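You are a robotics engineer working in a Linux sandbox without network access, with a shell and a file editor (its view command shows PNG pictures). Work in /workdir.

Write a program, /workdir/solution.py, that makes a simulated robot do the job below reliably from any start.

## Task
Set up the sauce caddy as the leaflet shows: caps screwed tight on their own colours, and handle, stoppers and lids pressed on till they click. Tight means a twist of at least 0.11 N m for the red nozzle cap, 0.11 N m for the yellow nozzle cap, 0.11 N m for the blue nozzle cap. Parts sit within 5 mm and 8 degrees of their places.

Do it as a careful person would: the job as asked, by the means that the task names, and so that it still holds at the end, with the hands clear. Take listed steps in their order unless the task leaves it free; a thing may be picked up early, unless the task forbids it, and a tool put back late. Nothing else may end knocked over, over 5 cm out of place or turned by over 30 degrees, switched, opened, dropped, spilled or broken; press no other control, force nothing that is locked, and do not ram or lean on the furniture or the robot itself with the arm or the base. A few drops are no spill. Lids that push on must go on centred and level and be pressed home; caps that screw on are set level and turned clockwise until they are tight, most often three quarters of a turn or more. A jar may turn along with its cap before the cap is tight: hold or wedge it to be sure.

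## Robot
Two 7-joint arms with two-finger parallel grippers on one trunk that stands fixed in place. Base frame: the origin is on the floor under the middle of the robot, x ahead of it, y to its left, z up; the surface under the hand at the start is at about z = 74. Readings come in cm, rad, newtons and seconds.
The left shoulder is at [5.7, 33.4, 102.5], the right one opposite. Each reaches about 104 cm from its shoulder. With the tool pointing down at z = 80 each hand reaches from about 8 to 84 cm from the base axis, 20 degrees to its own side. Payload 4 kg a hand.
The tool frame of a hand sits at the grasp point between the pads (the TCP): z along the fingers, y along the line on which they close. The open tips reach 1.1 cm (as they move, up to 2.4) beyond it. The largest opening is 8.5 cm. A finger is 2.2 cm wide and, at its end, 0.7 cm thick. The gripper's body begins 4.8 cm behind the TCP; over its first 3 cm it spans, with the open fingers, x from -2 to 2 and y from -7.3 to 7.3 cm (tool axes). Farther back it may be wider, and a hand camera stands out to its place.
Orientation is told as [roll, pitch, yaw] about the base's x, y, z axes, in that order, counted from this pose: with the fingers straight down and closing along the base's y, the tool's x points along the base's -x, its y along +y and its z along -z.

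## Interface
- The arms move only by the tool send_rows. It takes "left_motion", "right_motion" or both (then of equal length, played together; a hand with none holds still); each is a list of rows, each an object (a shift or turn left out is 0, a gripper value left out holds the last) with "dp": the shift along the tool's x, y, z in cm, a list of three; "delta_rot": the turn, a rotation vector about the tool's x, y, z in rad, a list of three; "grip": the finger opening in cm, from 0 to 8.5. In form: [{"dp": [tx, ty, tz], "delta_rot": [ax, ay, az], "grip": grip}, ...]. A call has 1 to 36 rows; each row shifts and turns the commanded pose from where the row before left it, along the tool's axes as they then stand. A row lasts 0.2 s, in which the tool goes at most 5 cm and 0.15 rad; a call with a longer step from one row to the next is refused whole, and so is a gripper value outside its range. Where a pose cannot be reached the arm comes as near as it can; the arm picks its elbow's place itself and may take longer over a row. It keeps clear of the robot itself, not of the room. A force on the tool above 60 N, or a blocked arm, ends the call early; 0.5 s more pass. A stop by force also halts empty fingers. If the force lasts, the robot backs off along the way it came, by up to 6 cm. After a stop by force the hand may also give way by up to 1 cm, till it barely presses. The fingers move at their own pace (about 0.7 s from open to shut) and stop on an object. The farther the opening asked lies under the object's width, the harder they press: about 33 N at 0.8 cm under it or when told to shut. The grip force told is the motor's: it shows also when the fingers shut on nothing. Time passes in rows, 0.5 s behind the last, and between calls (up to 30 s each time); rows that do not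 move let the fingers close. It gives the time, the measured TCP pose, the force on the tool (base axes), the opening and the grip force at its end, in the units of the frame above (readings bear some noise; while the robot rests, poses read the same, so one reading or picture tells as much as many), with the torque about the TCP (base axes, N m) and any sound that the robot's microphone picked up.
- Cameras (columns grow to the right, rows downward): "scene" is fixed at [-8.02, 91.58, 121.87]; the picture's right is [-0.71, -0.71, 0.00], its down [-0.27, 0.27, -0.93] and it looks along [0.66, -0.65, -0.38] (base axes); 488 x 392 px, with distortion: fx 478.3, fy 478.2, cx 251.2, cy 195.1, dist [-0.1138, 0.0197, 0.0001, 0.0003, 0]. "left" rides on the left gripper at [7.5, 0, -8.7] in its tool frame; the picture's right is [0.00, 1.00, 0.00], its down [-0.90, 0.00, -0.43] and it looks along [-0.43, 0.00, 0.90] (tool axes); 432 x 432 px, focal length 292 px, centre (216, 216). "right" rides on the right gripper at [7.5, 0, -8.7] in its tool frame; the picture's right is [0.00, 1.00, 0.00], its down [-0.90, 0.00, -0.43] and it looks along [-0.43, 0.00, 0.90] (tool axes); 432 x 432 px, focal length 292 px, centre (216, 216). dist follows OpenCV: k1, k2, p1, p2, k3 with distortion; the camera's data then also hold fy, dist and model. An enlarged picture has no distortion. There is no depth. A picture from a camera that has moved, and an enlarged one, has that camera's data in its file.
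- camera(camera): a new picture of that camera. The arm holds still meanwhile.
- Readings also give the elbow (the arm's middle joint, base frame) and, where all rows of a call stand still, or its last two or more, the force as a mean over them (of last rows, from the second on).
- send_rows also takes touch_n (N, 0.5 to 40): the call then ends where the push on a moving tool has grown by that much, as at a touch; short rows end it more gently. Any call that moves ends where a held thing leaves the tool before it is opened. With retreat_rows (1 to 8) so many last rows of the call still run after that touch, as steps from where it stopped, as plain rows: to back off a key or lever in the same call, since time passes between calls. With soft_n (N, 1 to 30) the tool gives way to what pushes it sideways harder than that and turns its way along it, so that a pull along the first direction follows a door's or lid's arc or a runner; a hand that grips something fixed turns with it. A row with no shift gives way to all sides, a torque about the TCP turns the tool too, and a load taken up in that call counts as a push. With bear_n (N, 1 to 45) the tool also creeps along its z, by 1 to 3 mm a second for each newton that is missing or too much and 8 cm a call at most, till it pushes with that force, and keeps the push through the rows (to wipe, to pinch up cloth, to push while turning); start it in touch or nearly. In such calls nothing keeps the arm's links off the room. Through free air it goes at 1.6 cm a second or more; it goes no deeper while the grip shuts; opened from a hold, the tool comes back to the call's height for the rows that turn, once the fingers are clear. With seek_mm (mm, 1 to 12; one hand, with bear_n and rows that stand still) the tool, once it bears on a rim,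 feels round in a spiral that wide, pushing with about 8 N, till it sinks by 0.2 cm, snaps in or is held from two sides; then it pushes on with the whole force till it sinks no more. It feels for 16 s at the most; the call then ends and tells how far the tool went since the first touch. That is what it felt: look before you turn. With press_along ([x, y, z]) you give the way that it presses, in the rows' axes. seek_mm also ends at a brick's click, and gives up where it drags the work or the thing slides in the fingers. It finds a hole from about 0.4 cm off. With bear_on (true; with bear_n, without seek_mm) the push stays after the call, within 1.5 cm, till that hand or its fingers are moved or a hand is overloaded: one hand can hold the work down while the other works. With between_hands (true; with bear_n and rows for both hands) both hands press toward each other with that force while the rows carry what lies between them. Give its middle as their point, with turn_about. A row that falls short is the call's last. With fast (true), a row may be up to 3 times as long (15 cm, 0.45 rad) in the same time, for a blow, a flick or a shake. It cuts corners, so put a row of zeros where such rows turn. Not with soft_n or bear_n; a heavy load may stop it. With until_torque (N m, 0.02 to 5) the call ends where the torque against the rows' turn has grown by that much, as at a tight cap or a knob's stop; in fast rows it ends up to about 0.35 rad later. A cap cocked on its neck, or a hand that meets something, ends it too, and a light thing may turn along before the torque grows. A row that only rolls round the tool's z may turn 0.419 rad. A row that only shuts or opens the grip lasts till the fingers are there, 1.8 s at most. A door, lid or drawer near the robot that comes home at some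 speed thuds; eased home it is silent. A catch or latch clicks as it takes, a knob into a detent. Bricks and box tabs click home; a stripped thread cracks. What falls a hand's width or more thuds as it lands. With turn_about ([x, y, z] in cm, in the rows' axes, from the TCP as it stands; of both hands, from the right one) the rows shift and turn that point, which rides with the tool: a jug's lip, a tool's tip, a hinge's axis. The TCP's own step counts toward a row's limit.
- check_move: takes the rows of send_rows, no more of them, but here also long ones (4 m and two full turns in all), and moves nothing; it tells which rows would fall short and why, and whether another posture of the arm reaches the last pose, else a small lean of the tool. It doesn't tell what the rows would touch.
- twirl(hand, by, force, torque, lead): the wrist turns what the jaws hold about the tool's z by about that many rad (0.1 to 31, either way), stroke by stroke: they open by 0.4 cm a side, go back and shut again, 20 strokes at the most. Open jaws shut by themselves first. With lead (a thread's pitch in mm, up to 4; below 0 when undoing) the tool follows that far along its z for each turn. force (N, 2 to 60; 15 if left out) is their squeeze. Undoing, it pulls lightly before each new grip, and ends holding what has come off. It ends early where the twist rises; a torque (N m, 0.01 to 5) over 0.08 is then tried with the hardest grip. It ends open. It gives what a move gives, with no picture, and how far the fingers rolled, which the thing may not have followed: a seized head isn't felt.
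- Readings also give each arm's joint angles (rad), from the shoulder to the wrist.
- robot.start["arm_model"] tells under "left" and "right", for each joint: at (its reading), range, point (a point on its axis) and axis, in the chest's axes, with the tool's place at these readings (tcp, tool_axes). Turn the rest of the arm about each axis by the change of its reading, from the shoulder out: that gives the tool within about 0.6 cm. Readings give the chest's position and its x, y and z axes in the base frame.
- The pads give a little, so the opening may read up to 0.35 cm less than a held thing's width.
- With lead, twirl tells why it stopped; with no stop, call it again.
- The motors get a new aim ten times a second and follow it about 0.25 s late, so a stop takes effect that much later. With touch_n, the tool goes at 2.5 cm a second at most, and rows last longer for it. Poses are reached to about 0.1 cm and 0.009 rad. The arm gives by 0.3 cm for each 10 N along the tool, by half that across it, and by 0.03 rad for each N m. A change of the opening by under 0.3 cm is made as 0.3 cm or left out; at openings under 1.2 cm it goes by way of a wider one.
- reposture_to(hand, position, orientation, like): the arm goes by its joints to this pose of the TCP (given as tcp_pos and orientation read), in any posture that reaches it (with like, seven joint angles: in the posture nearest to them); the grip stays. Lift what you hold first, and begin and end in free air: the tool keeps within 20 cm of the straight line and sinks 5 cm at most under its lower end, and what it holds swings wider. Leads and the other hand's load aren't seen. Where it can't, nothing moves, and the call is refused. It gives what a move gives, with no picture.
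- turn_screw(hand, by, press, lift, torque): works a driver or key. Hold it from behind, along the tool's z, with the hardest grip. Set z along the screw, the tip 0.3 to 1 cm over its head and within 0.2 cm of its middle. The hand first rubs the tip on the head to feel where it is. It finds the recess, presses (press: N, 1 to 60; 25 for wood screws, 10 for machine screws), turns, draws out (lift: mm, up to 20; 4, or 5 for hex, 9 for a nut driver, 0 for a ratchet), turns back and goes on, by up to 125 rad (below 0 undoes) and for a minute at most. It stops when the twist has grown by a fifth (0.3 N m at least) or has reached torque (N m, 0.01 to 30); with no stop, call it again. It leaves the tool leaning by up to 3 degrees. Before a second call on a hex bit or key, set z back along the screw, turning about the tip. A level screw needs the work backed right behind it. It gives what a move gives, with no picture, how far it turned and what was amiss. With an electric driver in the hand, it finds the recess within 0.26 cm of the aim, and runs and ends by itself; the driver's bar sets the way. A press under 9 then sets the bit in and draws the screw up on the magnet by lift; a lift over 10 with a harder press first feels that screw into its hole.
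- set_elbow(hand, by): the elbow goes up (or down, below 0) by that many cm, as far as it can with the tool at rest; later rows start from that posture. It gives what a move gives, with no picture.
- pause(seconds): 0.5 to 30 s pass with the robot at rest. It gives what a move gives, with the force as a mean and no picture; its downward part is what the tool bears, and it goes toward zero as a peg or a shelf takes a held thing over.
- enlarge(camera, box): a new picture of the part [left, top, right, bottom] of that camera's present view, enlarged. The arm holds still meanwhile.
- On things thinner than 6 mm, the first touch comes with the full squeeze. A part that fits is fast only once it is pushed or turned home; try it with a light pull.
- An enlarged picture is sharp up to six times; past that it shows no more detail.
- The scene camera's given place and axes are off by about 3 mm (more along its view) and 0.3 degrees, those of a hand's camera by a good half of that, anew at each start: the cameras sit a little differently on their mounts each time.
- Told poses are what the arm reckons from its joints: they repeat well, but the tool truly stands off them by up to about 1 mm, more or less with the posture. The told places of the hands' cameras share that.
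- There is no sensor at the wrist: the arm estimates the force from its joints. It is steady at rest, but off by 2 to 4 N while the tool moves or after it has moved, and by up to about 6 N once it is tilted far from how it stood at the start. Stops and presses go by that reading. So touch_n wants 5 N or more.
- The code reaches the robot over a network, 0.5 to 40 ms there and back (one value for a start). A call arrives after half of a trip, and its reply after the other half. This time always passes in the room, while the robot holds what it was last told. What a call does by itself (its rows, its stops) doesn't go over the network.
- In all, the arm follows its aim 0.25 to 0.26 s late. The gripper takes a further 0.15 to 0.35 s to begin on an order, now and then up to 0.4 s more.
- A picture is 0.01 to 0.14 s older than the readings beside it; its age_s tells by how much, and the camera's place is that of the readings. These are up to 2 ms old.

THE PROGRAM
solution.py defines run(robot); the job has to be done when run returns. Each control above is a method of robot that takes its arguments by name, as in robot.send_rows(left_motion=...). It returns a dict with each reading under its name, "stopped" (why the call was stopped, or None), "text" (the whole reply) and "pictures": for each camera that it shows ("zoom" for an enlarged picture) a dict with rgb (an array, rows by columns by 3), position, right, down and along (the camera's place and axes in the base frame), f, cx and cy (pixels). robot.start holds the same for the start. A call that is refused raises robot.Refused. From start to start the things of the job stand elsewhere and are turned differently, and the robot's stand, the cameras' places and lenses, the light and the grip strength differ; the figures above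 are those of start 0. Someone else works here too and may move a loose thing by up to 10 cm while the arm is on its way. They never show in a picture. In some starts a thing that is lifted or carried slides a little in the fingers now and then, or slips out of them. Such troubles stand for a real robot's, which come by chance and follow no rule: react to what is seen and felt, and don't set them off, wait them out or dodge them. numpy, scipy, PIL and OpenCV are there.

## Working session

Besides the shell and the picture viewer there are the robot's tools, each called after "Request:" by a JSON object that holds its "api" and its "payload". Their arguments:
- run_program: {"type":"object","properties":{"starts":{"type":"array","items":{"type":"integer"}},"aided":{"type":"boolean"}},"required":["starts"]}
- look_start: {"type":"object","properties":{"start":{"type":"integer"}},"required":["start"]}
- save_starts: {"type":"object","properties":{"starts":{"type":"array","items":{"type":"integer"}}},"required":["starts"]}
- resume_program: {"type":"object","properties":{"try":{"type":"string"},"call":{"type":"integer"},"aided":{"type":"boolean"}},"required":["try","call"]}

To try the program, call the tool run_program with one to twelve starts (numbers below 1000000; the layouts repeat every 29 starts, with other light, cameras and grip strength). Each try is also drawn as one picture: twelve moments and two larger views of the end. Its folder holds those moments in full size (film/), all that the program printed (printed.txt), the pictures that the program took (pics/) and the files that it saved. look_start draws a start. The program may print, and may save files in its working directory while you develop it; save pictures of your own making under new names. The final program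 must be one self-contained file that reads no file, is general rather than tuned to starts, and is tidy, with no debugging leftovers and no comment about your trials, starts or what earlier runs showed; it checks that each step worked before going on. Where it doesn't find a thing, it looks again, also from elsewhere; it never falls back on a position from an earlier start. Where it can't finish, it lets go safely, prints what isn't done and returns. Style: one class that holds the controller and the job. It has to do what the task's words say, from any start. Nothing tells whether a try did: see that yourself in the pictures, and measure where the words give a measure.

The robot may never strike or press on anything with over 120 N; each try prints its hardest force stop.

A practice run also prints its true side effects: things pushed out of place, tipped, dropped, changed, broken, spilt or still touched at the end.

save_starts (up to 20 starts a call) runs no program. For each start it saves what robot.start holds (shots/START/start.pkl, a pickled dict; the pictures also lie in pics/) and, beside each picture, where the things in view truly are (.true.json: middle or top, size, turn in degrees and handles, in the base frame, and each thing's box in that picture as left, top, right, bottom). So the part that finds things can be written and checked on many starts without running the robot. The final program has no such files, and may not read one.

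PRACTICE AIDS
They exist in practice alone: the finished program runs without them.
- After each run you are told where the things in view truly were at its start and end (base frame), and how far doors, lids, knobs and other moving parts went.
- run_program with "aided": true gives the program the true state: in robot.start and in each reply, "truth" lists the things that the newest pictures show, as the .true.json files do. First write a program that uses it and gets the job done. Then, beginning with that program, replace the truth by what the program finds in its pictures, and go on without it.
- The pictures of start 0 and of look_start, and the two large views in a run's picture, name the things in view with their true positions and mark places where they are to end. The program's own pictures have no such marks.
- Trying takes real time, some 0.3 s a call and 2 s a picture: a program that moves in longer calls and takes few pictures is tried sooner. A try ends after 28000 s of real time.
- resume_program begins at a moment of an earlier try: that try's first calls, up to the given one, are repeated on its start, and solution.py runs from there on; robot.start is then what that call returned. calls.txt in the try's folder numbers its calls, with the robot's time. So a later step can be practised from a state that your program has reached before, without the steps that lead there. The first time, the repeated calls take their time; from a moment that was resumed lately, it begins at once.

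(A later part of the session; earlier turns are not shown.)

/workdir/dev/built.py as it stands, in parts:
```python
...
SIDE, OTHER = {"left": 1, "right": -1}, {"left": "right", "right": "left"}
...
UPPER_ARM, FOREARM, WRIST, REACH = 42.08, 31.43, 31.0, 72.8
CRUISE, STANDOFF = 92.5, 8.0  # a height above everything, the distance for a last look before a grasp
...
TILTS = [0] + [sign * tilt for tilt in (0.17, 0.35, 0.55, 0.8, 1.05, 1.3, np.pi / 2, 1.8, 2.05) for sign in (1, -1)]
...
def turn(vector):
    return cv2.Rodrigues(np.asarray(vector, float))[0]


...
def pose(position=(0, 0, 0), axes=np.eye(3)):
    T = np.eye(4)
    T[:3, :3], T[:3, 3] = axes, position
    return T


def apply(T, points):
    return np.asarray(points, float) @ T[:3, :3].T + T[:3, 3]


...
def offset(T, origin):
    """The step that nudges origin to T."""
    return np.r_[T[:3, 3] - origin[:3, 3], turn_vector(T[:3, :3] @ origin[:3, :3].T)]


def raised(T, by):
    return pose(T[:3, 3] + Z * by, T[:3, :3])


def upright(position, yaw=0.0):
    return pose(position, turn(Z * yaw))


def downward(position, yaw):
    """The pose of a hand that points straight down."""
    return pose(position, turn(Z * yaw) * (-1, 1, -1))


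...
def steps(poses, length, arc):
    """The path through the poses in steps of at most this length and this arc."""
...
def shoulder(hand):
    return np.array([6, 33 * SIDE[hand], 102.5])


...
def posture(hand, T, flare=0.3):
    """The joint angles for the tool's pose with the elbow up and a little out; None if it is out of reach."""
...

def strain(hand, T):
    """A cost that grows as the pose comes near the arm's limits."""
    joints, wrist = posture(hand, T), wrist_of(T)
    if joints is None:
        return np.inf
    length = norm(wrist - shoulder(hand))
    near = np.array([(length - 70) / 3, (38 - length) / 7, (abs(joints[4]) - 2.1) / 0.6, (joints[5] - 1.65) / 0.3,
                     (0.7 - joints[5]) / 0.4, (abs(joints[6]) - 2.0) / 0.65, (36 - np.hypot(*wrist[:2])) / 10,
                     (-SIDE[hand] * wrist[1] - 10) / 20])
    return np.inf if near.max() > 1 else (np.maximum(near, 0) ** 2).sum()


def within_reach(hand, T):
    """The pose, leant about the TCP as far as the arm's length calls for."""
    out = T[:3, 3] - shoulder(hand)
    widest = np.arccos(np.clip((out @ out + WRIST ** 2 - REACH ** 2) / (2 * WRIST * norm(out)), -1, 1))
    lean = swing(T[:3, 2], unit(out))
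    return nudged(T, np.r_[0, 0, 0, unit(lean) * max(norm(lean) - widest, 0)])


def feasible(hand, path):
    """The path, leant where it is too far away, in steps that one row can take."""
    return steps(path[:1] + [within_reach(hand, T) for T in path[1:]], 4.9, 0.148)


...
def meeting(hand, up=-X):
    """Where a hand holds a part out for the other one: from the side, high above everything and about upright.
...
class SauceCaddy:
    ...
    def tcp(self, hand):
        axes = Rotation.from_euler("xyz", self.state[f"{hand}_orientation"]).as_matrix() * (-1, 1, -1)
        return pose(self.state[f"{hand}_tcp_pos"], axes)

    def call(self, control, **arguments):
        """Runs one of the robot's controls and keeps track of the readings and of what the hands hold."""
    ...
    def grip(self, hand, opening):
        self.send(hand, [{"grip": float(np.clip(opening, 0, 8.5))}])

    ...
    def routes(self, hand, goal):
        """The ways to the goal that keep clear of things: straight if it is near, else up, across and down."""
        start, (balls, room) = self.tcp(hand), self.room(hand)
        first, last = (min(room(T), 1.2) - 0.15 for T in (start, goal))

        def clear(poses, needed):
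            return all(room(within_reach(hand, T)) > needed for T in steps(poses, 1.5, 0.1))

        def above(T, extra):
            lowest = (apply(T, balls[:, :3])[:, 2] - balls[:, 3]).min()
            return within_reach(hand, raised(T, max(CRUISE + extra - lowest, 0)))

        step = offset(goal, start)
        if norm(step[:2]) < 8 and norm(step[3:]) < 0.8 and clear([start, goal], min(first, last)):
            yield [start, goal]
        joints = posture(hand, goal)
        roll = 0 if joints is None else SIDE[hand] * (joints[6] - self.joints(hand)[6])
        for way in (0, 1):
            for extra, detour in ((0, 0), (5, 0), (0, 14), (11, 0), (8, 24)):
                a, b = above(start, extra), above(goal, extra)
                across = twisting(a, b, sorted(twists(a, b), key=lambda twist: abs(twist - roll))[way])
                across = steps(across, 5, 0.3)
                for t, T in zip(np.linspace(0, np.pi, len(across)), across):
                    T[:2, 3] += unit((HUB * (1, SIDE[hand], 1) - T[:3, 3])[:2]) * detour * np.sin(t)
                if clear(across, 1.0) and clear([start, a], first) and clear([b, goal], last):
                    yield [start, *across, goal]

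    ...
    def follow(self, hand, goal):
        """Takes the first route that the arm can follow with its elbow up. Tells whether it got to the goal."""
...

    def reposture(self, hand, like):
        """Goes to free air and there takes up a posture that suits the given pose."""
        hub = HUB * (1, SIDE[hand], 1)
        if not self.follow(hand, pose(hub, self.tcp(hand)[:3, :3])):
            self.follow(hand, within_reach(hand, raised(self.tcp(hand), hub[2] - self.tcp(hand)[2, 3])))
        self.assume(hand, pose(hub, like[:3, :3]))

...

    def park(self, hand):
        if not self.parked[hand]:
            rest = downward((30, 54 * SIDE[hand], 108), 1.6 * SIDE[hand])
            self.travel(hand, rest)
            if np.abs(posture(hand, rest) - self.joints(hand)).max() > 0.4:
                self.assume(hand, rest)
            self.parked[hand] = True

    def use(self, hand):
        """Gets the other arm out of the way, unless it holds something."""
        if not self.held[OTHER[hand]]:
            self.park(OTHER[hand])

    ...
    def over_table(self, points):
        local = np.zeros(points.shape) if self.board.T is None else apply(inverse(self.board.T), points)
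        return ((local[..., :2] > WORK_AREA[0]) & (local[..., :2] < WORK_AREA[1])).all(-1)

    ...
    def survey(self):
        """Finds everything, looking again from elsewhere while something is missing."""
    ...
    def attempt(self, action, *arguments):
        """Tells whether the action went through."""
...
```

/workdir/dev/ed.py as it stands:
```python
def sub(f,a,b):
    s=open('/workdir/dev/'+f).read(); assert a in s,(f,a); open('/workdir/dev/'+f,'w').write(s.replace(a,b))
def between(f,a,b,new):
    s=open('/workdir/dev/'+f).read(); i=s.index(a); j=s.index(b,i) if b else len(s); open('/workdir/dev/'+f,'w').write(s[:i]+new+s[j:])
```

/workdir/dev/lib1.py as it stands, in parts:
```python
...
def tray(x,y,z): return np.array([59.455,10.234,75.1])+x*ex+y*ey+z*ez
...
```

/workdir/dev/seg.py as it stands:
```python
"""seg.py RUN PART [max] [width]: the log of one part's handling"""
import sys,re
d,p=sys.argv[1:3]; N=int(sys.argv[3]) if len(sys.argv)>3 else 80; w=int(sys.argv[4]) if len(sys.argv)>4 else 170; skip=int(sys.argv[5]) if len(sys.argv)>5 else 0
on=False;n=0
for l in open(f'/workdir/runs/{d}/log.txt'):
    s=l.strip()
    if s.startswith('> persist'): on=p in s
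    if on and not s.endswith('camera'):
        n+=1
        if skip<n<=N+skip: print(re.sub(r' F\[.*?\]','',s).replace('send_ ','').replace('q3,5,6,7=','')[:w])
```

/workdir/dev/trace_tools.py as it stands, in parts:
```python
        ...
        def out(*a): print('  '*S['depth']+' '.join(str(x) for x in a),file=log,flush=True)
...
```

```bash
cd /workdir && python3 -c "
import cv2,glob
im=cv2.imread(sorted(glob.glob('runs/031_start25/film/*'))[-1]); print(im.shape); h,w=im.shape[:2]
cv2.imwrite('/tmp/p.png',cv2.resize(im[int(h*.2):int(h*.55),int(w*.4):int(w*.8)],None,fx=4,fy=4,interpolation=cv2.INTER_CUBIC))"; sed -n '/def fit(/,/def calibrate/p;/def best_fit/,/def refit(/p' dev/see.py; grep -n "^def \|^class " dev/core.py dev/parts.py | tr '\n' ' '; sed -n '/^def steps/,/^def rows/p' dev/core.py; sed -n '/^def leaflet_steps/,/^def /p' dev/parts.py
```

```text
(400, 640, 3)
    def fit(self, item, T, views, doubt, reaches, frame=None):
        """Moves the pose T till the item's outline lies on the pictures' edges.

        The doubt holds the likely error of T along and about the frame's axes.
        """
        frame = pose(apply(T, item.shape.middle)) if frame is None else frame
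        local, change, stiffness = inverse(frame) @ T, np.zeros(6), np.asarray(doubt, float) ** -2
        for reach in reaches:
            matrix, pull = np.diag(stiffness), -stiffness * change
            for edges in self.edges(item, T, views, reach):
                slope = slopes(edges, frame)
                matrix, pull = matrix + slope.T * edges.weight @ slope, pull + slope.T * edges.weight @ edges.shift
            change = change + np.linalg.solve(matrix, pull)
            T = frame @ nudged(np.eye(4), change) @ local
        return T

    def match(self, item, T, views):
        """The share of the item's visible outline that the pictures confirm at T; nan if too little is in sight."""
        found = self.edges(item, T, views, 0.2)
        say = sum(edges.say.sum() for edges in found)
        return sum(edges.say @ edges.confirmed for edges in found) / say if say > 6 else np.nan

    def calibrate(self, views):
    def best_fit(self, item, T, views, doubts, frame=None):
        """A fit close to T, or one farther off if that is clearly better, with its match."""
        close, far = (self.fit(item, T, views, doubt, reaches, frame) for doubt, reaches in zip(
            doubts, ((0.5, 0.35, 0.25, 0.2), (1.8, 1.4, 1, 0.7, 0.5, 0.3, 0.2))))
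        fits = [(np.nan_to_num(self.match(item, fit, views), nan=0.5), fit) for fit in (close, far)]
        return fits[int(fits[1][0] > max(fits[0][0] + 0.15, 0.55))]

    def refit(self, item, *views):
dev/core.py:37:def unit(v): dev/core.py:41:def turn(vector): dev/core.py:45:def turn_vector(matrix): dev/core.py:49:def pose(position=(0, 0, 0), axes=np.eye(3)): dev/core.py:55:def apply(T, points): dev/core.py:59:def nudged(T, step): dev/core.py:64:def offset(T, origin): dev/core.py:69:def raised(T, by): dev/core.py:73:def upright(position, yaw=0.0): dev/core.py:77:def downward(position, yaw): dev/core.py:82:def angle(a, b, about): dev/core.py:86:def swing(a, b): dev/core.py:92:def steps(poses, length, arc): dev/core.py:102:def rows(path): dev/core.py:109:def box(x, y, z): dev/core.py:113:def ring(radius, z, count=20): dev/core.py:118:def cloud(pieces, spacing): dev/core.py:131:def balls_at(points, radius=0.0): dev/core.py:135:def solid(pieces): dev/core.py:144:def lathe(profile, breaks=()): dev/core.py:154:def plate(loops, thickness, colour, pieces): dev/core.py:173:def mirrored(half): dev/core.py:177:def distance(shape, T, points): dev/core.py:184:def blocked(shape, T, points, eye, grow=0.0): dev/core.py:201:def outline(shape, T, eye): dev/core.py:239:def bottle_shape(body, label): dev/core.py:245:def cap_shape(colour): dev/core.py:250:def stopper_shape(colour): dev/core.py:254:def jar_shape(colour): dev/core.py:260:def lid_shape(colour): dev/core.py:264:def tray_shape(w=6.04, l=9.04, h=4.4, wall=0.25): dev/core.py:285:def slab(thickness, width, height, colour): dev/core.py:290:def tip_reach(opening): dev/core.py:296:def gripper(opening): dev/core.py:326:def ramp(value, start, end): dev/core.py:330:def likeness(pixels, colour, depth=1.0): dev/core.py:344:def white_of(rgb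): dev/core.py:351:def project(view, points): dev/core.py:356:def table_seen(view): dev/core.py:363:def sample(image, at): dev/core.py:368:def in_sight(view, points, others): dev/core.py:380:def contrast_of(change): dev/core.py:384:def likenesses(pixels, colours): dev/core.py:392:def trust_in(contrast, inside, outside, colours): dev/core.py:398:def rough_match(view, shape, T, shifts, others): dev/core.py:412:def find_edges(view, shape, T, reach, others): dev/core.py:457:def slopes(edges, frame): dev/parts.py:5:def thing(name, shape, holds=(), base=None, seat=(0, 0, 0), yaw=0.0, entry=4.0, fastening=None, edge_holds=()): dev/parts.py:17:def leaflet_steps(tray): dev/parts.py:43:def is_done(part): dev/parts.py:47:def is_round(item): dev/parts.py:51:def is_tiny(item): dev/parts.py:55:def is_dull(item): dev/parts.py:59:def resting(shape, axes, x, y, ground): dev/parts.py:65:def turned_over(item): dev/parts.py:70:def seat_of(part): dev/parts.py:74:def middle_of(item): dev/parts.py:78:def top_of(item): dev/parts.py:84:def shows_hole(view, part): dev/parts.py:95:def tilt_of(T): dev/parts.py:99:def leans(T): dev/parts.py:103:def is_seat(T): dev/parts.py:108:def rise_from(part, T): dev/parts.py:113:def rest_doubt(T, slack): def steps(poses, length, arc):
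    """The path through the poses in steps of at most this length and this arc."""
    path = [poses[0]]
    for a, b in zip(poses, poses[1:]):
        step = offset(b, a)
        count = int(max(norm(step[:3]) / length, norm(step[3:]) / arc)) + 1
        path += [nudged(a, step * (i + 1) / count) for i in range(count)]
    return path


def rows(path):
def leaflet_steps(tray):
    """The parts in the leaflet's order. The tray's x points to its back row and its y to the left."""
    dividers, bottles, caps, stoppers, jars, lids = [], [], [], [], [], []
    for side, y in (("left", PITCH / 2), ("right", -PITCH / 2)):
        dividers.append(thing(f"{side} divider", DIVIDER, [(0.4, 2.1, 0), (0.4, 3.35, 0), (0.4, 2.1, -7.5)],
                              tray, (0, y, FLOOR), yaw=np.pi / 2,
                              edge_holds=[(at, 2, 4) for at in (4.5, -4.5, 2.3, -2.3, 0, 5.7, -5.7)]))
    handle = thing("handle", HANDLE, [(0.6, 10.5, 0), (0.6, 11.7, 0)], tray, (0, 0, FLOOR), fastening="press",
                   edge_holds=[(at, 2, 4) for at in (7.45, -7.45, 8.4, -8.4)])
    for sauce, body, colour, y in (("peanut", "tan", "yellow", 0), ("chilli", "red", "red", PITCH),
                                   ("soy", "brown", "blue", -PITCH)):
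        bottles.append(thing(f"{sauce} bottle", bottle_shape(body, colour),
                             [(2.92, 10.7, 0.5), (4.96, 7, 1.2), *SIDE_HOLDS], tray, (ROW, y, FLOOR)))
        caps.append(thing(f"{colour} cap", cap_shape(colour), [(3.78, 0.3, 0.5)],
                          bottles[-1], (0, 0, 11.1), entry=0.9, fastening="screw"))
        stoppers.append(thing(f"{colour} stopper", stopper_shape(colour), [(1.65, 0.3, 0.6), (1.65, -0.3, 0.6)],
                              caps[-1], (0, 0, 2.75), entry=1.5, fastening="press"))
    shaker = thing("shaker", SHAKER, [(4.56, 6.2, 0.6), (4.56, 4.6, 1.4), (4.56, 2, 1.2)], tray, (-ROW, 0, FLOOR))
    for colour, y in (("green", PITCH), ("pink", -PITCH)):
        jars.append(thing(f"{colour} jar", jar_shape(colour),
                          [(4.88, 4.3, 1.0), (4.36, 5.7, 0.5), (4.88, 3, 1.2), (4.88, 1, 1.2)], tray, (-ROW, y, FLOOR)))
        lids.append(thing(f"{colour} lid", lid_shape(colour), [(5.04, 0.3, 0.5)],
                          jars[-1], (0, 0, 5.7), entry=1.2, fastening="press"))
    return [*dividers, handle, *bottles, *caps, *stoppers, shaker, *jars, *lids]


def is_done(part):
```

View /tmp/p.png

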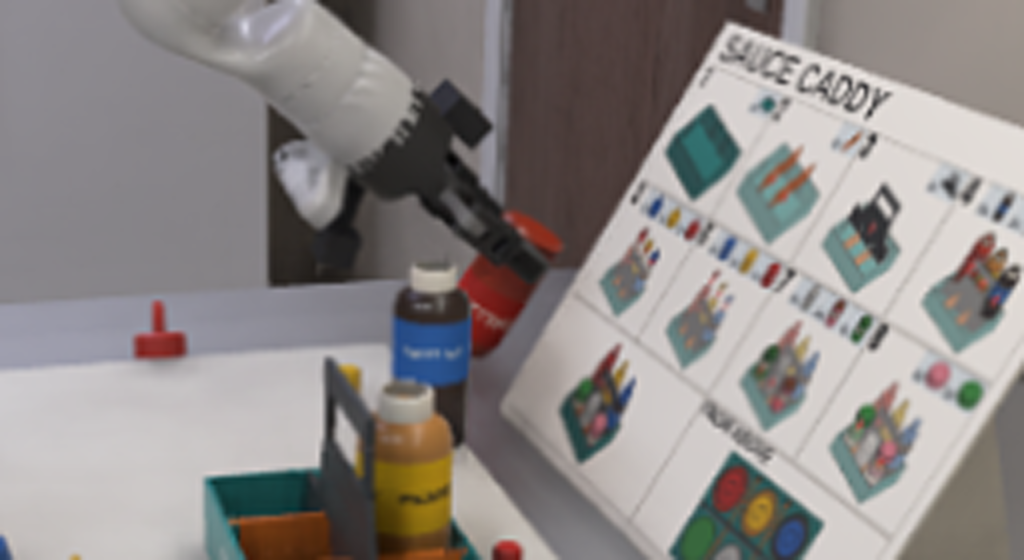

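```bash
cd /workdir && python3 dev/seg.py 030_start25 "red stopper" 400 230 | grep -v "^#" | head -24; sed -n '1,16p;59,64p;103,120p' dev/parts.py; sed -n '/def settled/,/def evidence/p' dev/see.py
```

```text
> persist red stopper @1784s
> bring red stopper @1784s
= refit red stopper True m1.00 [70.55 -2.15 74.80|t0 y-110] err -0.05,0.05,-0.00 t0/0
= check_ends red stopper kept err -0.05,0.05,-0.00 t0/0
= next_move None 15.5s
> make_room red stopper @1808s
> push red stopper @1808s
= best_touch None 1.8s
= best_touch None 0.9s
= best_touch None 1.5s
= best_touch None 0.8s
= best_touch None 1.1s
= best_touch {hand=right tool=[73.49 -2.61 77.72|t10 y-140] cost=1.11} 0.4s
= best_touch None 1.2s
= best_touch {hand=left tool=[71.63 1.26 77.63|t46 y80] cost=8.15} 0.6s
! best_push RuntimeError('no grasp takes the red stopper to its place')
! push RuntimeError('no grasp takes the red stopper to its place')
! make_room RuntimeError('no grasp takes the red stopper to its place')
! bring RuntimeError('no grasp takes the red stopper to its place')
> recover False @1816s
> relocate red stopper False @1837s
= refit tray True m0.74 [60.90 -3.36 74.82|t0 y-3]
> identify red stopper (view,view,view) @1850s
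= seek red stopper [70.53 -2.19 74.80|t0 y-33] err -0.07,0.01,0.00 t0/0 0.2s


# ---------------------------------------------------------------- the job's things

def thing(name, shape, holds=(), base=None, seat=(0, 0, 0), yaw=0.0, entry=4.0, fastening=None, edge_holds=()):
    """Something on the table, at the pose T once it is found.

    Each hold is a width, the lowest height of the pads and how far tilted fingers may pass the middle.
    An edge hold, for a plate that lies flat, is the y and z of a place on it and its width there.
    The seat is the thing's place on its base, and the entry is how deep it goes in there.
    """
    return Record(name=name, shape=shape, skin=cloud(shape.pieces, 0.6), holds=holds, base=base, entry=entry,
                  seat=upright(seat, yaw), fastening=fastening, edge_holds=edge_holds,
                  T=None, mounted=False, fast=False, lost=False, upset=False)


def resting(shape, axes, x, y, ground):
    """The pose in which the shape, turned this way, rests on the ground with its middle over x, y."""
    middle = axes @ shape.middle
    return pose((x - middle[0], y - middle[1], ground - (shape.corners @ axes[2]).min()), axes)


def is_seat(T):
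    """Whether a part at T stands in the caddy rather than on the board or the table."""
    return T[2, 3] > BOARD + FLOOR / 2 and tilt_of(T) < 0.1


def rise_from(part, T):
    """How far straight up the part must go from T to be free."""
    return part.entry + 0.7 if is_seat(T) else 1.0 if is_round(part) else 2.5


def rest_doubt(T, slack):
    """The likely error of a resting thing's pose along and about the base's axes."""
    return (slack, slack, 0.1, 0.05, 0.05, 0.2) if leans(T) else (slack, slack, 0.02, 0.002, 0.002, 0.2)
    def settled(self, item, T):
        """The pose near T in which the item would be at rest on the board or the table."""
        shape, axes, middle = item.shape, T[:3, :3], apply(T, item.shape.middle)
        sides = [Z, -Z, unit(axes[2] * (1, 1, 0))] if is_round(item) else [Z, -Z, X, -X]
        levelling = min((swing(axes @ side, Z) for side in sides), key=norm)
        beyond = self.beyond_board(middle)
        leaning = norm(levelling) > (0.12 if -1 < beyond < shape.bound and axes[2, 2] > 0.8 else 0.3)
        if not leaning:
            axes = turn(levelling) @ axes
        if is_round(item):
            axes = turn(Z * np.arctan2(axes[1, 2], axes[0, 2])) @ turn(Y * tilt_of(axes))
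        return resting(shape, axes, *middle[:2], TABLE if beyond > (-1 if leaning else 0.4) else BOARD)

    def evidence(self, item, view):
```

```bash
cd /workdir && python3 dev/seg.py 030_start25 "red stopper" 400 230 | grep "next_move"; cat dev/layouts.py | head -30; cat dev/t_kin.py | head -70; ls shots | tr '\n' ' '
```

```text
= next_move None 15.5s
= next_move {hand=right width=1.65 opening=3.35 tilt=0.00 tool=[70.55 -2.15 77.54|t0 y147] local=[-0.00 0.00 2.74|t0 y0] cost=8.77 goal=[64.15 2.27 88.59|t0 y-123]} 12.2s
import json,glob,numpy as np
def truth(n):
    T={}
    for c in ('scene','left','right'):
        for t in json.load(open(f'/workdir/shots/{n}/pics/000_{c}.true.json'))['things']:
            k=t['name']
            if 'divider' in k:
                if k in T and np.hypot(*(np.array(T[k]['centre'])-t['centre'])[:2])>1: k+=' 2'
            T[k]=t
    return T
"""whole job on a kinematic fake robot (min-norm differential IK): t_kin.py LAYOUT[:STATION[:SEED]] ..."""
from t_dry import *
import built
class Fake:
    class Refused(Exception): pass
    def __init__(s,start):
        s.start=start; s.M=start['arm_model']; s.q={h:np.array(start[h+'_joint angles']) for h in SIDE}; s.w=dict.fromkeys(SIDE,8.5); s.stop=dict.fromkeys(SIDE,0)
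        s.T={h:s.fk(h,s.q[h])[0] for h in SIDE}; s.n=dict(R=0,E=0,s=0,fail=0); s.low=(999,''); s.tag=''; s.start={**start,**s.reply()}
    def fk(s,h,q):
        M=s.M[h]; A=pose((0,0,102.48)); P=[];W=[]
        for i in range(7):
            p=np.array(M['point'][i]); w=np.array(M['axis'][i]); P.append(apply(A,p)); W.append(A[:3,:3]@w); R=turn(w*(q[i]-M['at'][i])); A=A@pose(p-R@p,R)
        T=A@pose(M['tcp'],np.array(M['tool_axes']).T); P=np.array(P);W=np.array(W)
        return T,np.vstack([np.cross(W,T[:3,3]-P).T/100,W.T*0.3]),P[3]
    def ik(s,h,q,T,n=12):
        lo,hi=np.array(s.M[h]['range']).T
        for _ in range(n):
            U,J,_e=s.fk(h,q); e=offset(T,U)*(.01,.01,.01,.3,.3,.3)
            if norm(e)<3e-4: break
            free=np.ones(7)
            for _ in range(3):
                Jf=J*free; d=Jf.T@np.linalg.solve(Jf@Jf.T+1e-4*np.eye(6),e); out=((q+d<lo)&(q<=lo+1e-6))|((q+d>hi)&(q>=hi-1e-6))
                if not out.any(): break
                free[out]=0
            q=np.clip(q+d*min(1,.4/abs(d).max()),lo,hi)
        e=offset(T,s.fk(h,q)[0]); return q,norm(e[:3])<.9 and norm(e[3:])<.04
    def reply(s,text=''):
        r=dict(text=text,stopped=None)
        for h in SIDE:
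            r.update({h+'_tcp_pos':s.T[h][:3,3],h+'_orientation':Rotation.from_matrix(s.T[h][:3,:3]*(-1,1,-1)).as_euler('xyz'),h+'_joint angles':s.q[h],h+'_gripper_width':s.w[h],h+'_torque':[0,0,0]})
        return r
    def play(s,k,real):
        h='left' if 'left_motion' in k else 'right'; T,q=s.T[h],s.q[h]
        for r in k[h+'_motion']:
            U=T@pose(r.get('dp',(0,0,0)),turn(r.get('delta_rot',(0,0,0))))
            for V in steps([T,U],5,.15)[1:]:
                q,ok=s.ik(h,q,V)
                if not ok: return False
                if real: s.low=min(s.low,(round(s.fk(h,q)[2][2]),s.tag))
            T=U
            if real:
                s.T[h],s.q[h]=T,q
                if 'grip' in r: s.w[h]=max(r['grip'],s.stop[h])
        return True
    def check_move(s,**k):
        ok=s.play(k,False); s.n['fail']+=not ok; return dict(text='every row is in reach' if ok else 'no')
    def send_rows(s,**k):
        s.n['s']+=1; return s.reply('out of reach' if not s.play(k,True) else 'snap' if k.get('bear_n')==18 else '')
    def reposture_to(s,hand,position,orientation,like=None):
        s.n['R']+=1; T=pose(position,Rotation.from_euler('xyz',orientation).as_matrix()*(-1,1,-1)); q,ok=s.ik(hand,np.array(like if like else s.q[hand]),T,60)
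        if not ok: raise s.Refused('reposture')
        s.q[hand],s.T[hand]=q,T; return s.reply()
    def set_elbow(s,hand,by):
        s.n['E']+=1; q=s.q[hand]; z=s.fk(hand,q)[2][2]+by
        for _ in range(80):
            _,J,e=s.fk(hand,q); n=np.linalg.svd(J)[2][-1]*.05
            n*=np.sign(s.fk(hand,q+n)[2][2]-e[2]); q2,ok=s.ik(hand,np.clip(q+n,*np.array(s.M[hand]['range']).T),s.T[hand])
            if e[2]>z or not ok or s.fk(hand,q2)[2][2]<e[2]+.02: break
            q=q2
        s.q[hand]=q; return s.reply()
    def twirl(s,**k): return s.reply()
class Dry(SauceCaddy):
    def look(s,hand): return None
    def match(s,*a): return 1
    def refit(s,*a): return True
    def refit_load(s,*a): pass
    def check_hanging(s,*a): pass
    def twist_test(s,h): s.grip(h,5.8); return 1
    def identify(s,*a): return True
    def clearest(s,*a): return [1]
0 1 10 11 12 13 14 15 16 17 18 19 2 3 4 5 6 7 8 9 
```

```bash
cd /workdir/dev && cat > /tmp/e1.py <<'E'
from ed import *
sub('kin.py','''def strain(hand, T):''','''def tool_at(hand, joints):
    """The tool's pose at these joint angles."""
    T, rolls = pose(shoulder(hand)), SIDE[hand] * joints[::2] * (-1, 1, 1, 1)
    for roll, bend, length in zip(rolls, joints[1::2], (UPPER_ARM, FOREARM, WRIST)):
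        T = T @ pose(axes=turn(Z * roll) @ turn(Y * bend)) @ pose(Z * length)
    return T @ upright((0, 0, 0), rolls[3] + np.pi)


def strain(hand, T):''')
sub('kin.py','''def feasible(hand, path):''','''def lowest(balls, T):
    return (apply(T, balls[:, :3])[:, 2] - balls[:, 3]).min()


def aloft(hand, balls, T, extra):
    """The tool's pose, raised till the balls on it are this far above everything."""
    return within_reach(hand, raised(T, max(CRUISE + extra - lowest(balls, T), 0)))


def feasible(hand, path):''')
sub('arm.py','''        def above(T, extra):
            lowest = (apply(T, balls[:, :3])[:, 2] - balls[:, 3]).min()
            return within_reach(hand, raised(T, max(CRUISE + extra - lowest, 0)))

''','')
sub('arm.py','above(start, extra), above(goal, extra)','aloft(hand, balls, start, extra), aloft(hand, balls, goal, extra)')
between('arm.py','    def reposture(self','    def park(self','''    def reposture(self, hand, goal):
        """Rises into free air and goes by the joints, in short steps, to a posture above the goal."""
        balls, room = self.room(hand)
        if not self.follow(hand, aloft(hand, balls, self.tcp(hand), 3)):
            raise RuntimeError(f"the {hand} hand cannot rise")
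        start, end = self.joints(hand), posture(hand, aloft(hand, balls, goal, 3))
        for extra in (3, 9, 15) if end is not None else ():
            postures = np.linspace(start, end, int(np.abs(end - start).max() / 0.7) + 2)[1:]
            path = [aloft(hand, balls, tool_at(hand, joints), extra) for joints in postures]
            if min(map(room, steps([self.tcp(hand), *path], 1.5, 0.1))) > min(room(self.tcp(hand)), 2) - 0.15:
                for T, joints in zip(path, postures):
                    self.assume(hand, T, joints)
                break

    def assume(self, hand, T, joints):
        """Goes by the joints to the pose, in the posture nearest to the given one."""
        angles = Rotation.from_matrix(T[:3, :3] * (-1, 1, -1)).as_euler("xyz").tolist()
        self.call("reposture_to", hand=hand, position=T[:3, 3].tolist(), orientation=angles, like=joints.tolist())

''')
sub('arm.py','self.assume(hand, rest)','self.assume(hand, rest, posture(hand, rest))')
E
python3 /tmp/e1.py 2>&1 || (cp /tmp/e1.py ./_e.py && python3 _e.py); python3 build.py && python3 lint.py; cat > exp_c.py <<'E'
def exp(c):
    c.survey(); rng=np.random.default_rng(int(abs(c.tray.T[0,3])*100)); n=dict(ok=0,re=0,fail=0); C=type(c); rp=C.reposture; S={}
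    def reposture(self,*a): S['re']=1; return rp(self,*a)
    C.reposture=reposture
    for hand in SIDE:
        c.use(hand); c.grip(hand,5)
        for i in range(22):
            room=c.room(hand)[1]
            while True:
                if rng.random()<.02: T=meeting(hand,turn(Y*rng.choice(TILTS))@Z*rng.choice([1,-1]))
                else:
                    p=apply(c.board.T,np.array([rng.uniform(-16,30),rng.uniform(-45,45),rng.uniform(4,16)])); 
                    if not c.over_table(p): continue
                    T=downward(p,rng.uniform(-np.pi,np.pi))@pose(axes=turn(Y*rng.uniform(.3,1.6))@turn(Z*rng.choice([0,0,np.pi,np.pi,np.pi/2,-np.pi/2])))
                if strain(hand,T)<np.inf and strain(hand,raised(T,1))<np.inf and room(T)>1.5 and rng.random()<.1+strain(hand,T): break
            S.clear(); out('GOAL',i,hand,T[:3,3].round(0),posture(hand,T).round(1),'from',c.joints(hand).round(1))
            ok=c.attempt(c.travel,hand,T); k='fail' if not ok else 're' if S else 'ok'; n[k]+=1; out('RESULT',k)
        c.attempt(c.park,hand)
    print(n)
E
echo '{"draw":0,"setbacks":10,"exp":"exp_c.py"}' > opt.json; python3 build.py tail.py; python3 - <<'E'
import sys; sys.path.insert(0,'/workdir/dev')
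from built import *
for h in SIDE:
    T=downward((50,10*SIDE[h],90),1*SIDE[h])@pose(axes=turn(Y*.4)); print(offset(tool_at(h,posture(h,T)),T).round(4))
print(tool_at('left',np.array([-0.077, 0.955, -0.332, 1.489, 1.983, 0.426, 1.417]))[:3,3],tool_at('right',np.array([-1.929, 0.229, -1.442, 1.698, 0.229, 1.421, 1.998]))[:3,3])
E
```

```text
Traceback (most recent call last):
  File "/tmp/e1.py", line 1, in <module>
    from ed import *
ModuleNotFoundError: No module named 'ed'
1950 lines
unused globals ['y']
unused methods set()
long lines 0 120
1950 lines
[0. 0. 0. 0. 0. 0.]
[ 0.  0.  0.  0. -0.  0.]
[83.35350222 30.79669724 83.88910424] [ 30.47630518 -55.52343985 107.68949899]
```

Request:
{"api": "save_starts", "payload": {"starts": [20,21,22,23,24,25,26,27,28]}}

```text
shots/20: start.pkl, pics/000_scene.true.json, pics/000_right.true.json, pics/000_left.true.json
shots/21: start.pkl, pics/000_scene.true.json, pics/000_right.true.json, pics/000_left.true.json
shots/22: start.pkl, pics/000_scene.true.json, pics/000_right.true.json, pics/000_left.true.json
shots/23: start.pkl, pics/000_scene.true.json, pics/000_right.true.json, pics/000_left.true.json
shots/24: start.pkl, pics/000_scene.true.json, pics/000_right.true.json, pics/000_left.true.json
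shots/25: start.pkl, pics/000_scene.true.json, pics/000_right.true.json, pics/000_left.true.json
shots/26: start.pkl, pics/000_scene.true.json, pics/000_right.true.json, pics/000_left.true.json
shots/27: start.pkl, pics/000_scene.true.json, pics/000_right.true.json, pics/000_left.true.json
shots/28: start.pkl, pics/000_scene.true.json, pics/000_right.true.json, pics/000_left.true.json
```

Request:
{"api": "run_program", "payload": {"starts": [21,23,25], "aided": true}}

```text
start 21: the program ran to its end; ended at 666 s after 517 calls; force stops 0; side effects: none; picture: runs/034_start21/film.png
truly, at the start (base frame, cm): short orange divider middle [80.2, -10.3, 76.8], turned -76.0 degrees; short orange divider middle [83.8, -24.9, 76.8], turned -76.0 degrees; chilli sauce bottle middle [49.7, 39.9, 80.7], turned -176.0 degrees; peanut sauce bottle middle [69.3, 41.7, 80.7], turned 92.0 degrees; sweet soy sauce bottle middle [65.2, 29.6, 80.7], turned 133.0 degrees; green topping jar middle [58.3, -19.8, 78.2], turned 34.0 degrees; pink topping jar middle [71.4, -28.0, 78.2], turned -73.0 degrees; steel pepper shaker middle [70.0, -35.8, 79.2], turned 33.0 degrees; black carrying handle middle [76.6, -18.9, 81.0], turned -76.0 degrees; red nozzle cap middle [42.8, 23.9, 76.9], turned -98.0 degrees; red tip stopper middle [74.3, 16.8, 75.8], turned 66.0 degrees; yellow nozzle cap middle [54.5, 19.3, 76.9], turned -53.0 degrees; yellow tip stopper middle [44.2, 11.7, 75.0], turned -102.0 degrees; blue nozzle cap middle [41.9, 38.2, 76.9], turned 108.0 degrees; blue tip stopper middle [57.5, 46.6, 75.8], turned -136.0 degrees; green jar lid middle [61.9, -38.4, 75.6], turned 169.0 degrees
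truly, at the end (base frame, cm): short orange divider middle [80.2, -10.3, 76.8], turned -76.0 degrees; short orange divider middle [83.8, -24.9, 76.8], turned -76.0 degrees; chilli sauce bottle middle [49.7, 39.9, 80.7], turned -176.0 degrees; peanut sauce bottle middle [69.3, 41.7, 80.7], turned 92.0 degrees; sweet soy sauce bottle middle [65.2, 29.6, 80.7], turned 133.0 degrees; green topping jar middle [58.3, -19.8, 78.2], turned 34.0 degrees; pink topping jar middle [71.4, -28.0, 78.2], turned -73.0 degrees; steel pepper shaker middle [70.0, -35.8, 79.2], turned 33.0 degrees; black carrying handle middle [76.6, -18.9, 81.0], turned -76.0 degrees; red nozzle cap middle [42.8, 23.9, 76.9], turned -98.0 degrees; red tip stopper middle [74.3, 16.8, 75.8], turned 66.0 degrees; yellow nozzle cap middle [54.5, 19.3, 76.9], turned -53.0 degrees; yellow tip stopper middle [44.2, 11.7, 75.0], turned -102.0 degrees; blue nozzle cap middle [41.9, 38.2, 76.9], turned 108.0 degrees; blue tip stopper middle [57.5, 46.6, 75.8], turned -136.0 degrees; green jar lid middle [61.9, -38.4, 75.6], turned 169.0 degrees
Setback: it found no way there; nothing moved.
{'ok': 36, 're': 7, 'fail': 1}
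real 589 s, robot 666 s, calls 517

start 23: the program ran to its end; ended at 583 s after 451 calls; force stops 0; side effects: none; picture: runs/034_start23/film.png
truly, at the start (base frame, cm): short orange divider middle [53.2, -35.2, 76.8], turned -95.0 degrees; short orange divider middle [51.9, -50.1, 76.8], turned -95.0 degrees; chilli sauce bottle middle [57.9, 8.2, 80.7], turned -20.0 degrees; peanut sauce bottle middle [58.0, 17.3, 80.7], turned -115.0 degrees; sweet soy sauce bottle middle [46.5, 2.0, 80.7], turned -67.0 degrees; green topping jar middle [31.8, -3.8, 78.2], turned -93.0 degrees; pink topping jar middle [27.6, -46.9, 78.2], turned -102.0 degrees; steel pepper shaker middle [34.4, -63.7, 76.3], turned 171.0 degrees; black carrying handle middle [47.1, -42.1, 81.0], turned -95.0 degrees; red nozzle cap middle [50.5, 12.5, 76.9], turned 122.0 degrees; red tip stopper middle [30.9, -22.0, 75.8], turned 72.0 degrees; yellow nozzle cap middle [56.4, -11.8, 76.9], turned 113.0 degrees; yellow tip stopper middle [29.7, 10.6, 75.8], turned 5.0 degrees; blue nozzle cap middle [31.6, 29.2, 76.5], turned -124.0 degrees; blue tip stopper middle [54.9, 27.0, 74.8], turned 178.0 degrees; green jar lid middle [41.1, -41.0, 75.6], turned -86.0 degrees
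truly, at the end (base frame, cm): short orange divider middle [53.2, -35.2, 76.8], turned -95.0 degrees; short orange divider middle [51.9, -50.1, 76.8], turned -95.0 degrees; chilli sauce bottle middle [57.9, 8.2, 80.7], turned -20.0 degrees; peanut sauce bottle middle [58.0, 17.3, 80.7], turned -115.0 degrees; sweet soy sauce bottle middle [46.5, 2.0, 80.7], turned -67.0 degrees; green topping jar middle [31.8, -3.8, 78.2], turned -93.0 degrees; pink topping jar middle [27.6, -46.9, 78.2], turned -102.0 degrees; steel pepper shaker middle [34.4, -63.7, 76.3], turned 171.0 degrees; black carrying handle middle [47.1, -42.1, 81.0], turned -95.0 degrees; red nozzle cap middle [50.5, 12.5, 76.9], turned 122.0 degrees; yellow nozzle cap middle [56.4, -11.8, 76.9], turned 113.0 degrees; yellow tip stopper middle [29.7, 10.6, 75.8], turned 5.0 degrees; blue nozzle cap middle [31.6, 29.2, 76.5], turned -124.0 degrees; blue tip stopper middle [54.9, 27.0, 74.8], turned 178.0 degrees; green jar lid middle [41.1, -41.0, 75.6], turned -86.0 degrees; chicken dumpling pack middle [25.1, -80.4, 76.0], turned -92.0 degrees
Setback: it found no way there; nothing moved.
Setback: it found no way there; nothing moved.
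{'ok': 38, 're': 4, 'fail': 2}
real 543 s, robot 583 s, calls 451

start 25: the program ran to its end; ended at 704 s after 541 calls; force stops 0; side effects: none; picture: runs/034_start25/film.png
truly, at the start (base frame, cm): short orange divider middle [70.3, -23.0, 76.8], turned -93.0 degrees; short orange divider middle [69.6, -38.0, 76.8], turned -93.0 degrees; chilli sauce bottle middle [84.7, 30.7, 76.4], turned -94.0 degrees; peanut sauce bottle middle [51.0, 37.6, 80.7], turned -44.0 degrees; sweet soy sauce bottle middle [73.0, 18.2, 80.7], turned -136.0 degrees; green topping jar middle [59.2, -17.7, 78.2], turned 163.0 degrees; pink topping jar middle [59.9, -29.4, 78.2], turned 96.0 degrees; steel pepper shaker middle [55.7, -37.5, 79.2], turned -114.0 degrees; black carrying handle middle [64.5, -30.2, 81.0], turned -93.0 degrees; red nozzle cap middle [59.4, 40.0, 76.6], turned 12.0 degrees; red tip stopper middle [70.6, -2.2, 75.8], turned 143.0 degrees; yellow nozzle cap middle [46.6, -2.0, 76.9], turned 61.0 degrees; yellow tip stopper middle [70.3, 27.7, 75.8], turned 78.0 degrees; blue nozzle cap middle [42.0, 6.4, 76.5], turned -159.0 degrees; blue tip stopper middle [43.6, 24.1, 75.0], turned 59.0 degrees; green jar lid middle [43.2, -34.3, 75.6], turned -25.0 degrees
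truly, at the end (base frame, cm): short orange divider middle [70.3, -23.0, 76.8], turned -93.0 degrees; short orange divider middle [69.6, -38.0, 76.8], turned -93.0 degrees; chilli sauce bottle middle [84.7, 30.7, 76.4], turned -94.0 degrees; peanut sauce bottle middle [51.0, 37.6, 80.7], turned -44.0 degrees; sweet soy sauce bottle middle [73.0, 18.2, 80.7], turned -136.0 degrees; green topping jar middle [59.2, -17.7, 78.2], turned 163.0 degrees; pink topping jar middle [59.9, -29.4, 78.2], turned 96.0 degrees; steel pepper shaker middle [55.7, -37.5, 79.2], turned -114.0 degrees; black carrying handle middle [64.5, -30.2, 81.0], turned -93.0 degrees; red nozzle cap middle [59.4, 40.0, 76.6], turned 12.0 degrees; red tip stopper middle [70.6, -2.2, 75.8], turned 143.0 degrees; yellow nozzle cap middle [46.6, -2.0, 76.9], turned 61.0 degrees; yellow tip stopper middle [70.3, 27.7, 75.8], turned 78.0 degrees; blue nozzle cap middle [42.0, 6.4, 76.5], turned -159.0 degrees; blue tip stopper middle [43.6, 24.1, 75.0], turned 59.0 degrees; green jar lid middle [43.2, -34.3, 75.6], turned -25.0 degrees
{'ok': 35, 're': 9, 'fail': 0}
real 618 s, robot 704 s, calls 541
```

```bash
cd /workdir && python3 - <<'E'
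import glob,re
for f in sorted(glob.glob('runs/034*/log.txt')):
    for b in open(f).read().split('GOAL')[1:]:
        if 'RESULT fail' in b: print('GOAL',*[re.sub(r' w[\d.]+ F\[.*?\]','',l.strip())[:210] for l in b.split('RESULT')[0].split('\n')],sep='\n')
E
```

```text
GOAL
15 right [ 61. -39.  85.] [-0.   1.2 -0.3  0.6  0.5  1.9  0.4] from [0.7 0.5 0.2 2.  0.5 0.3 0.4]
> reposture right [60.91 -39.00 85.20|t34 y-147] @537s
#461 send_ r n4  t597 [51.91 -14.24 98.75|t25 y-98] e143 q3,5,6,7=[0.1, 0.4, 0.7, 0.6]
#462 repos r n0  t599 [60.52 -20.32 99.51|t23 y-107] e138 q3,5,6,7=[-0.0, 0.4, 1.2, 0.6]
#463 repos r n0  t601 [63.96 -29.23 99.18|t26 y-124] e130 q3,5,6,7=[-0.2, 0.5, 1.7, 0.6]
! reposture Refused('it found no way there; nothing moved')

GOAL
1 left [ 29. -21.  89.] [ 0.9  1.1 -0.3  0.7  0.   1.7 -0.8] from [-1.9 -1.  -3.   1.4 -0.8 -0.1  0.6]
> reposture left [29.17 -20.59 88.90|t25 y158] @118s
#71 send_ l n5  t123 [35.22 -41.84 97.77|t48 y119] e131 q3,5,6,7=[-2.6, -0.8, 0.4, 0.4]
! reposture Refused('it found no way there; nothing moved')

GOAL
8 left [ 29. -34.  82.] [ 1.5  1.2 -0.3  1.2  1.5  1.3 -0.7] from [-2.9 -0.7 -2.5  2.3 -1.6  1.1 -0.4]
#125 CHECK left hand would fall short: row 21, 22, 23, 24, 25, 26 (row 21: the arm would meet the robot's body; short by 1.8 cm and 0.14 rad; no clear posture reaches the last pose from here; it does with the t
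> reposture left [29.35 -34.19 82.35|t61 y77] @172s
#127 send_ l n4  t181 [45.70 16.10 97.84|t44 y-66] e142 q3,5,6,7=[-2.3, -1.2, 1.1, -0.9]
#128 repos l n0  t183 [37.66 11.57 104.87|t34 y-111] e144 q3,5,6,7=[-1.8, -0.8, 1.3, -0.7]
#129 repos l n0  t186 [34.62 11.36 108.98|t25 y-151] e144 q3,5,6,7=[-1.3, -0.3, 1.2, -0.7]
#130 repos l n0  t188 [38.60 9.96 108.28|t15 y175] e142 q3,5,6,7=[-1.3, 0.1, 1.2, -0.7]
#131 repos l n0  t191 [44.12 1.64 103.18|t9 y147] e139 q3,5,6,7=[-1.0, 0.6, 1.3, -0.6]
#132 repos l n0  t193 [43.86 -14.04 99.01|t29 y118] e134 q3,5,6,7=[-0.7, 1.0, 1.3, -0.5]
! reposture Refused('it found no way there; nothing moved')
```

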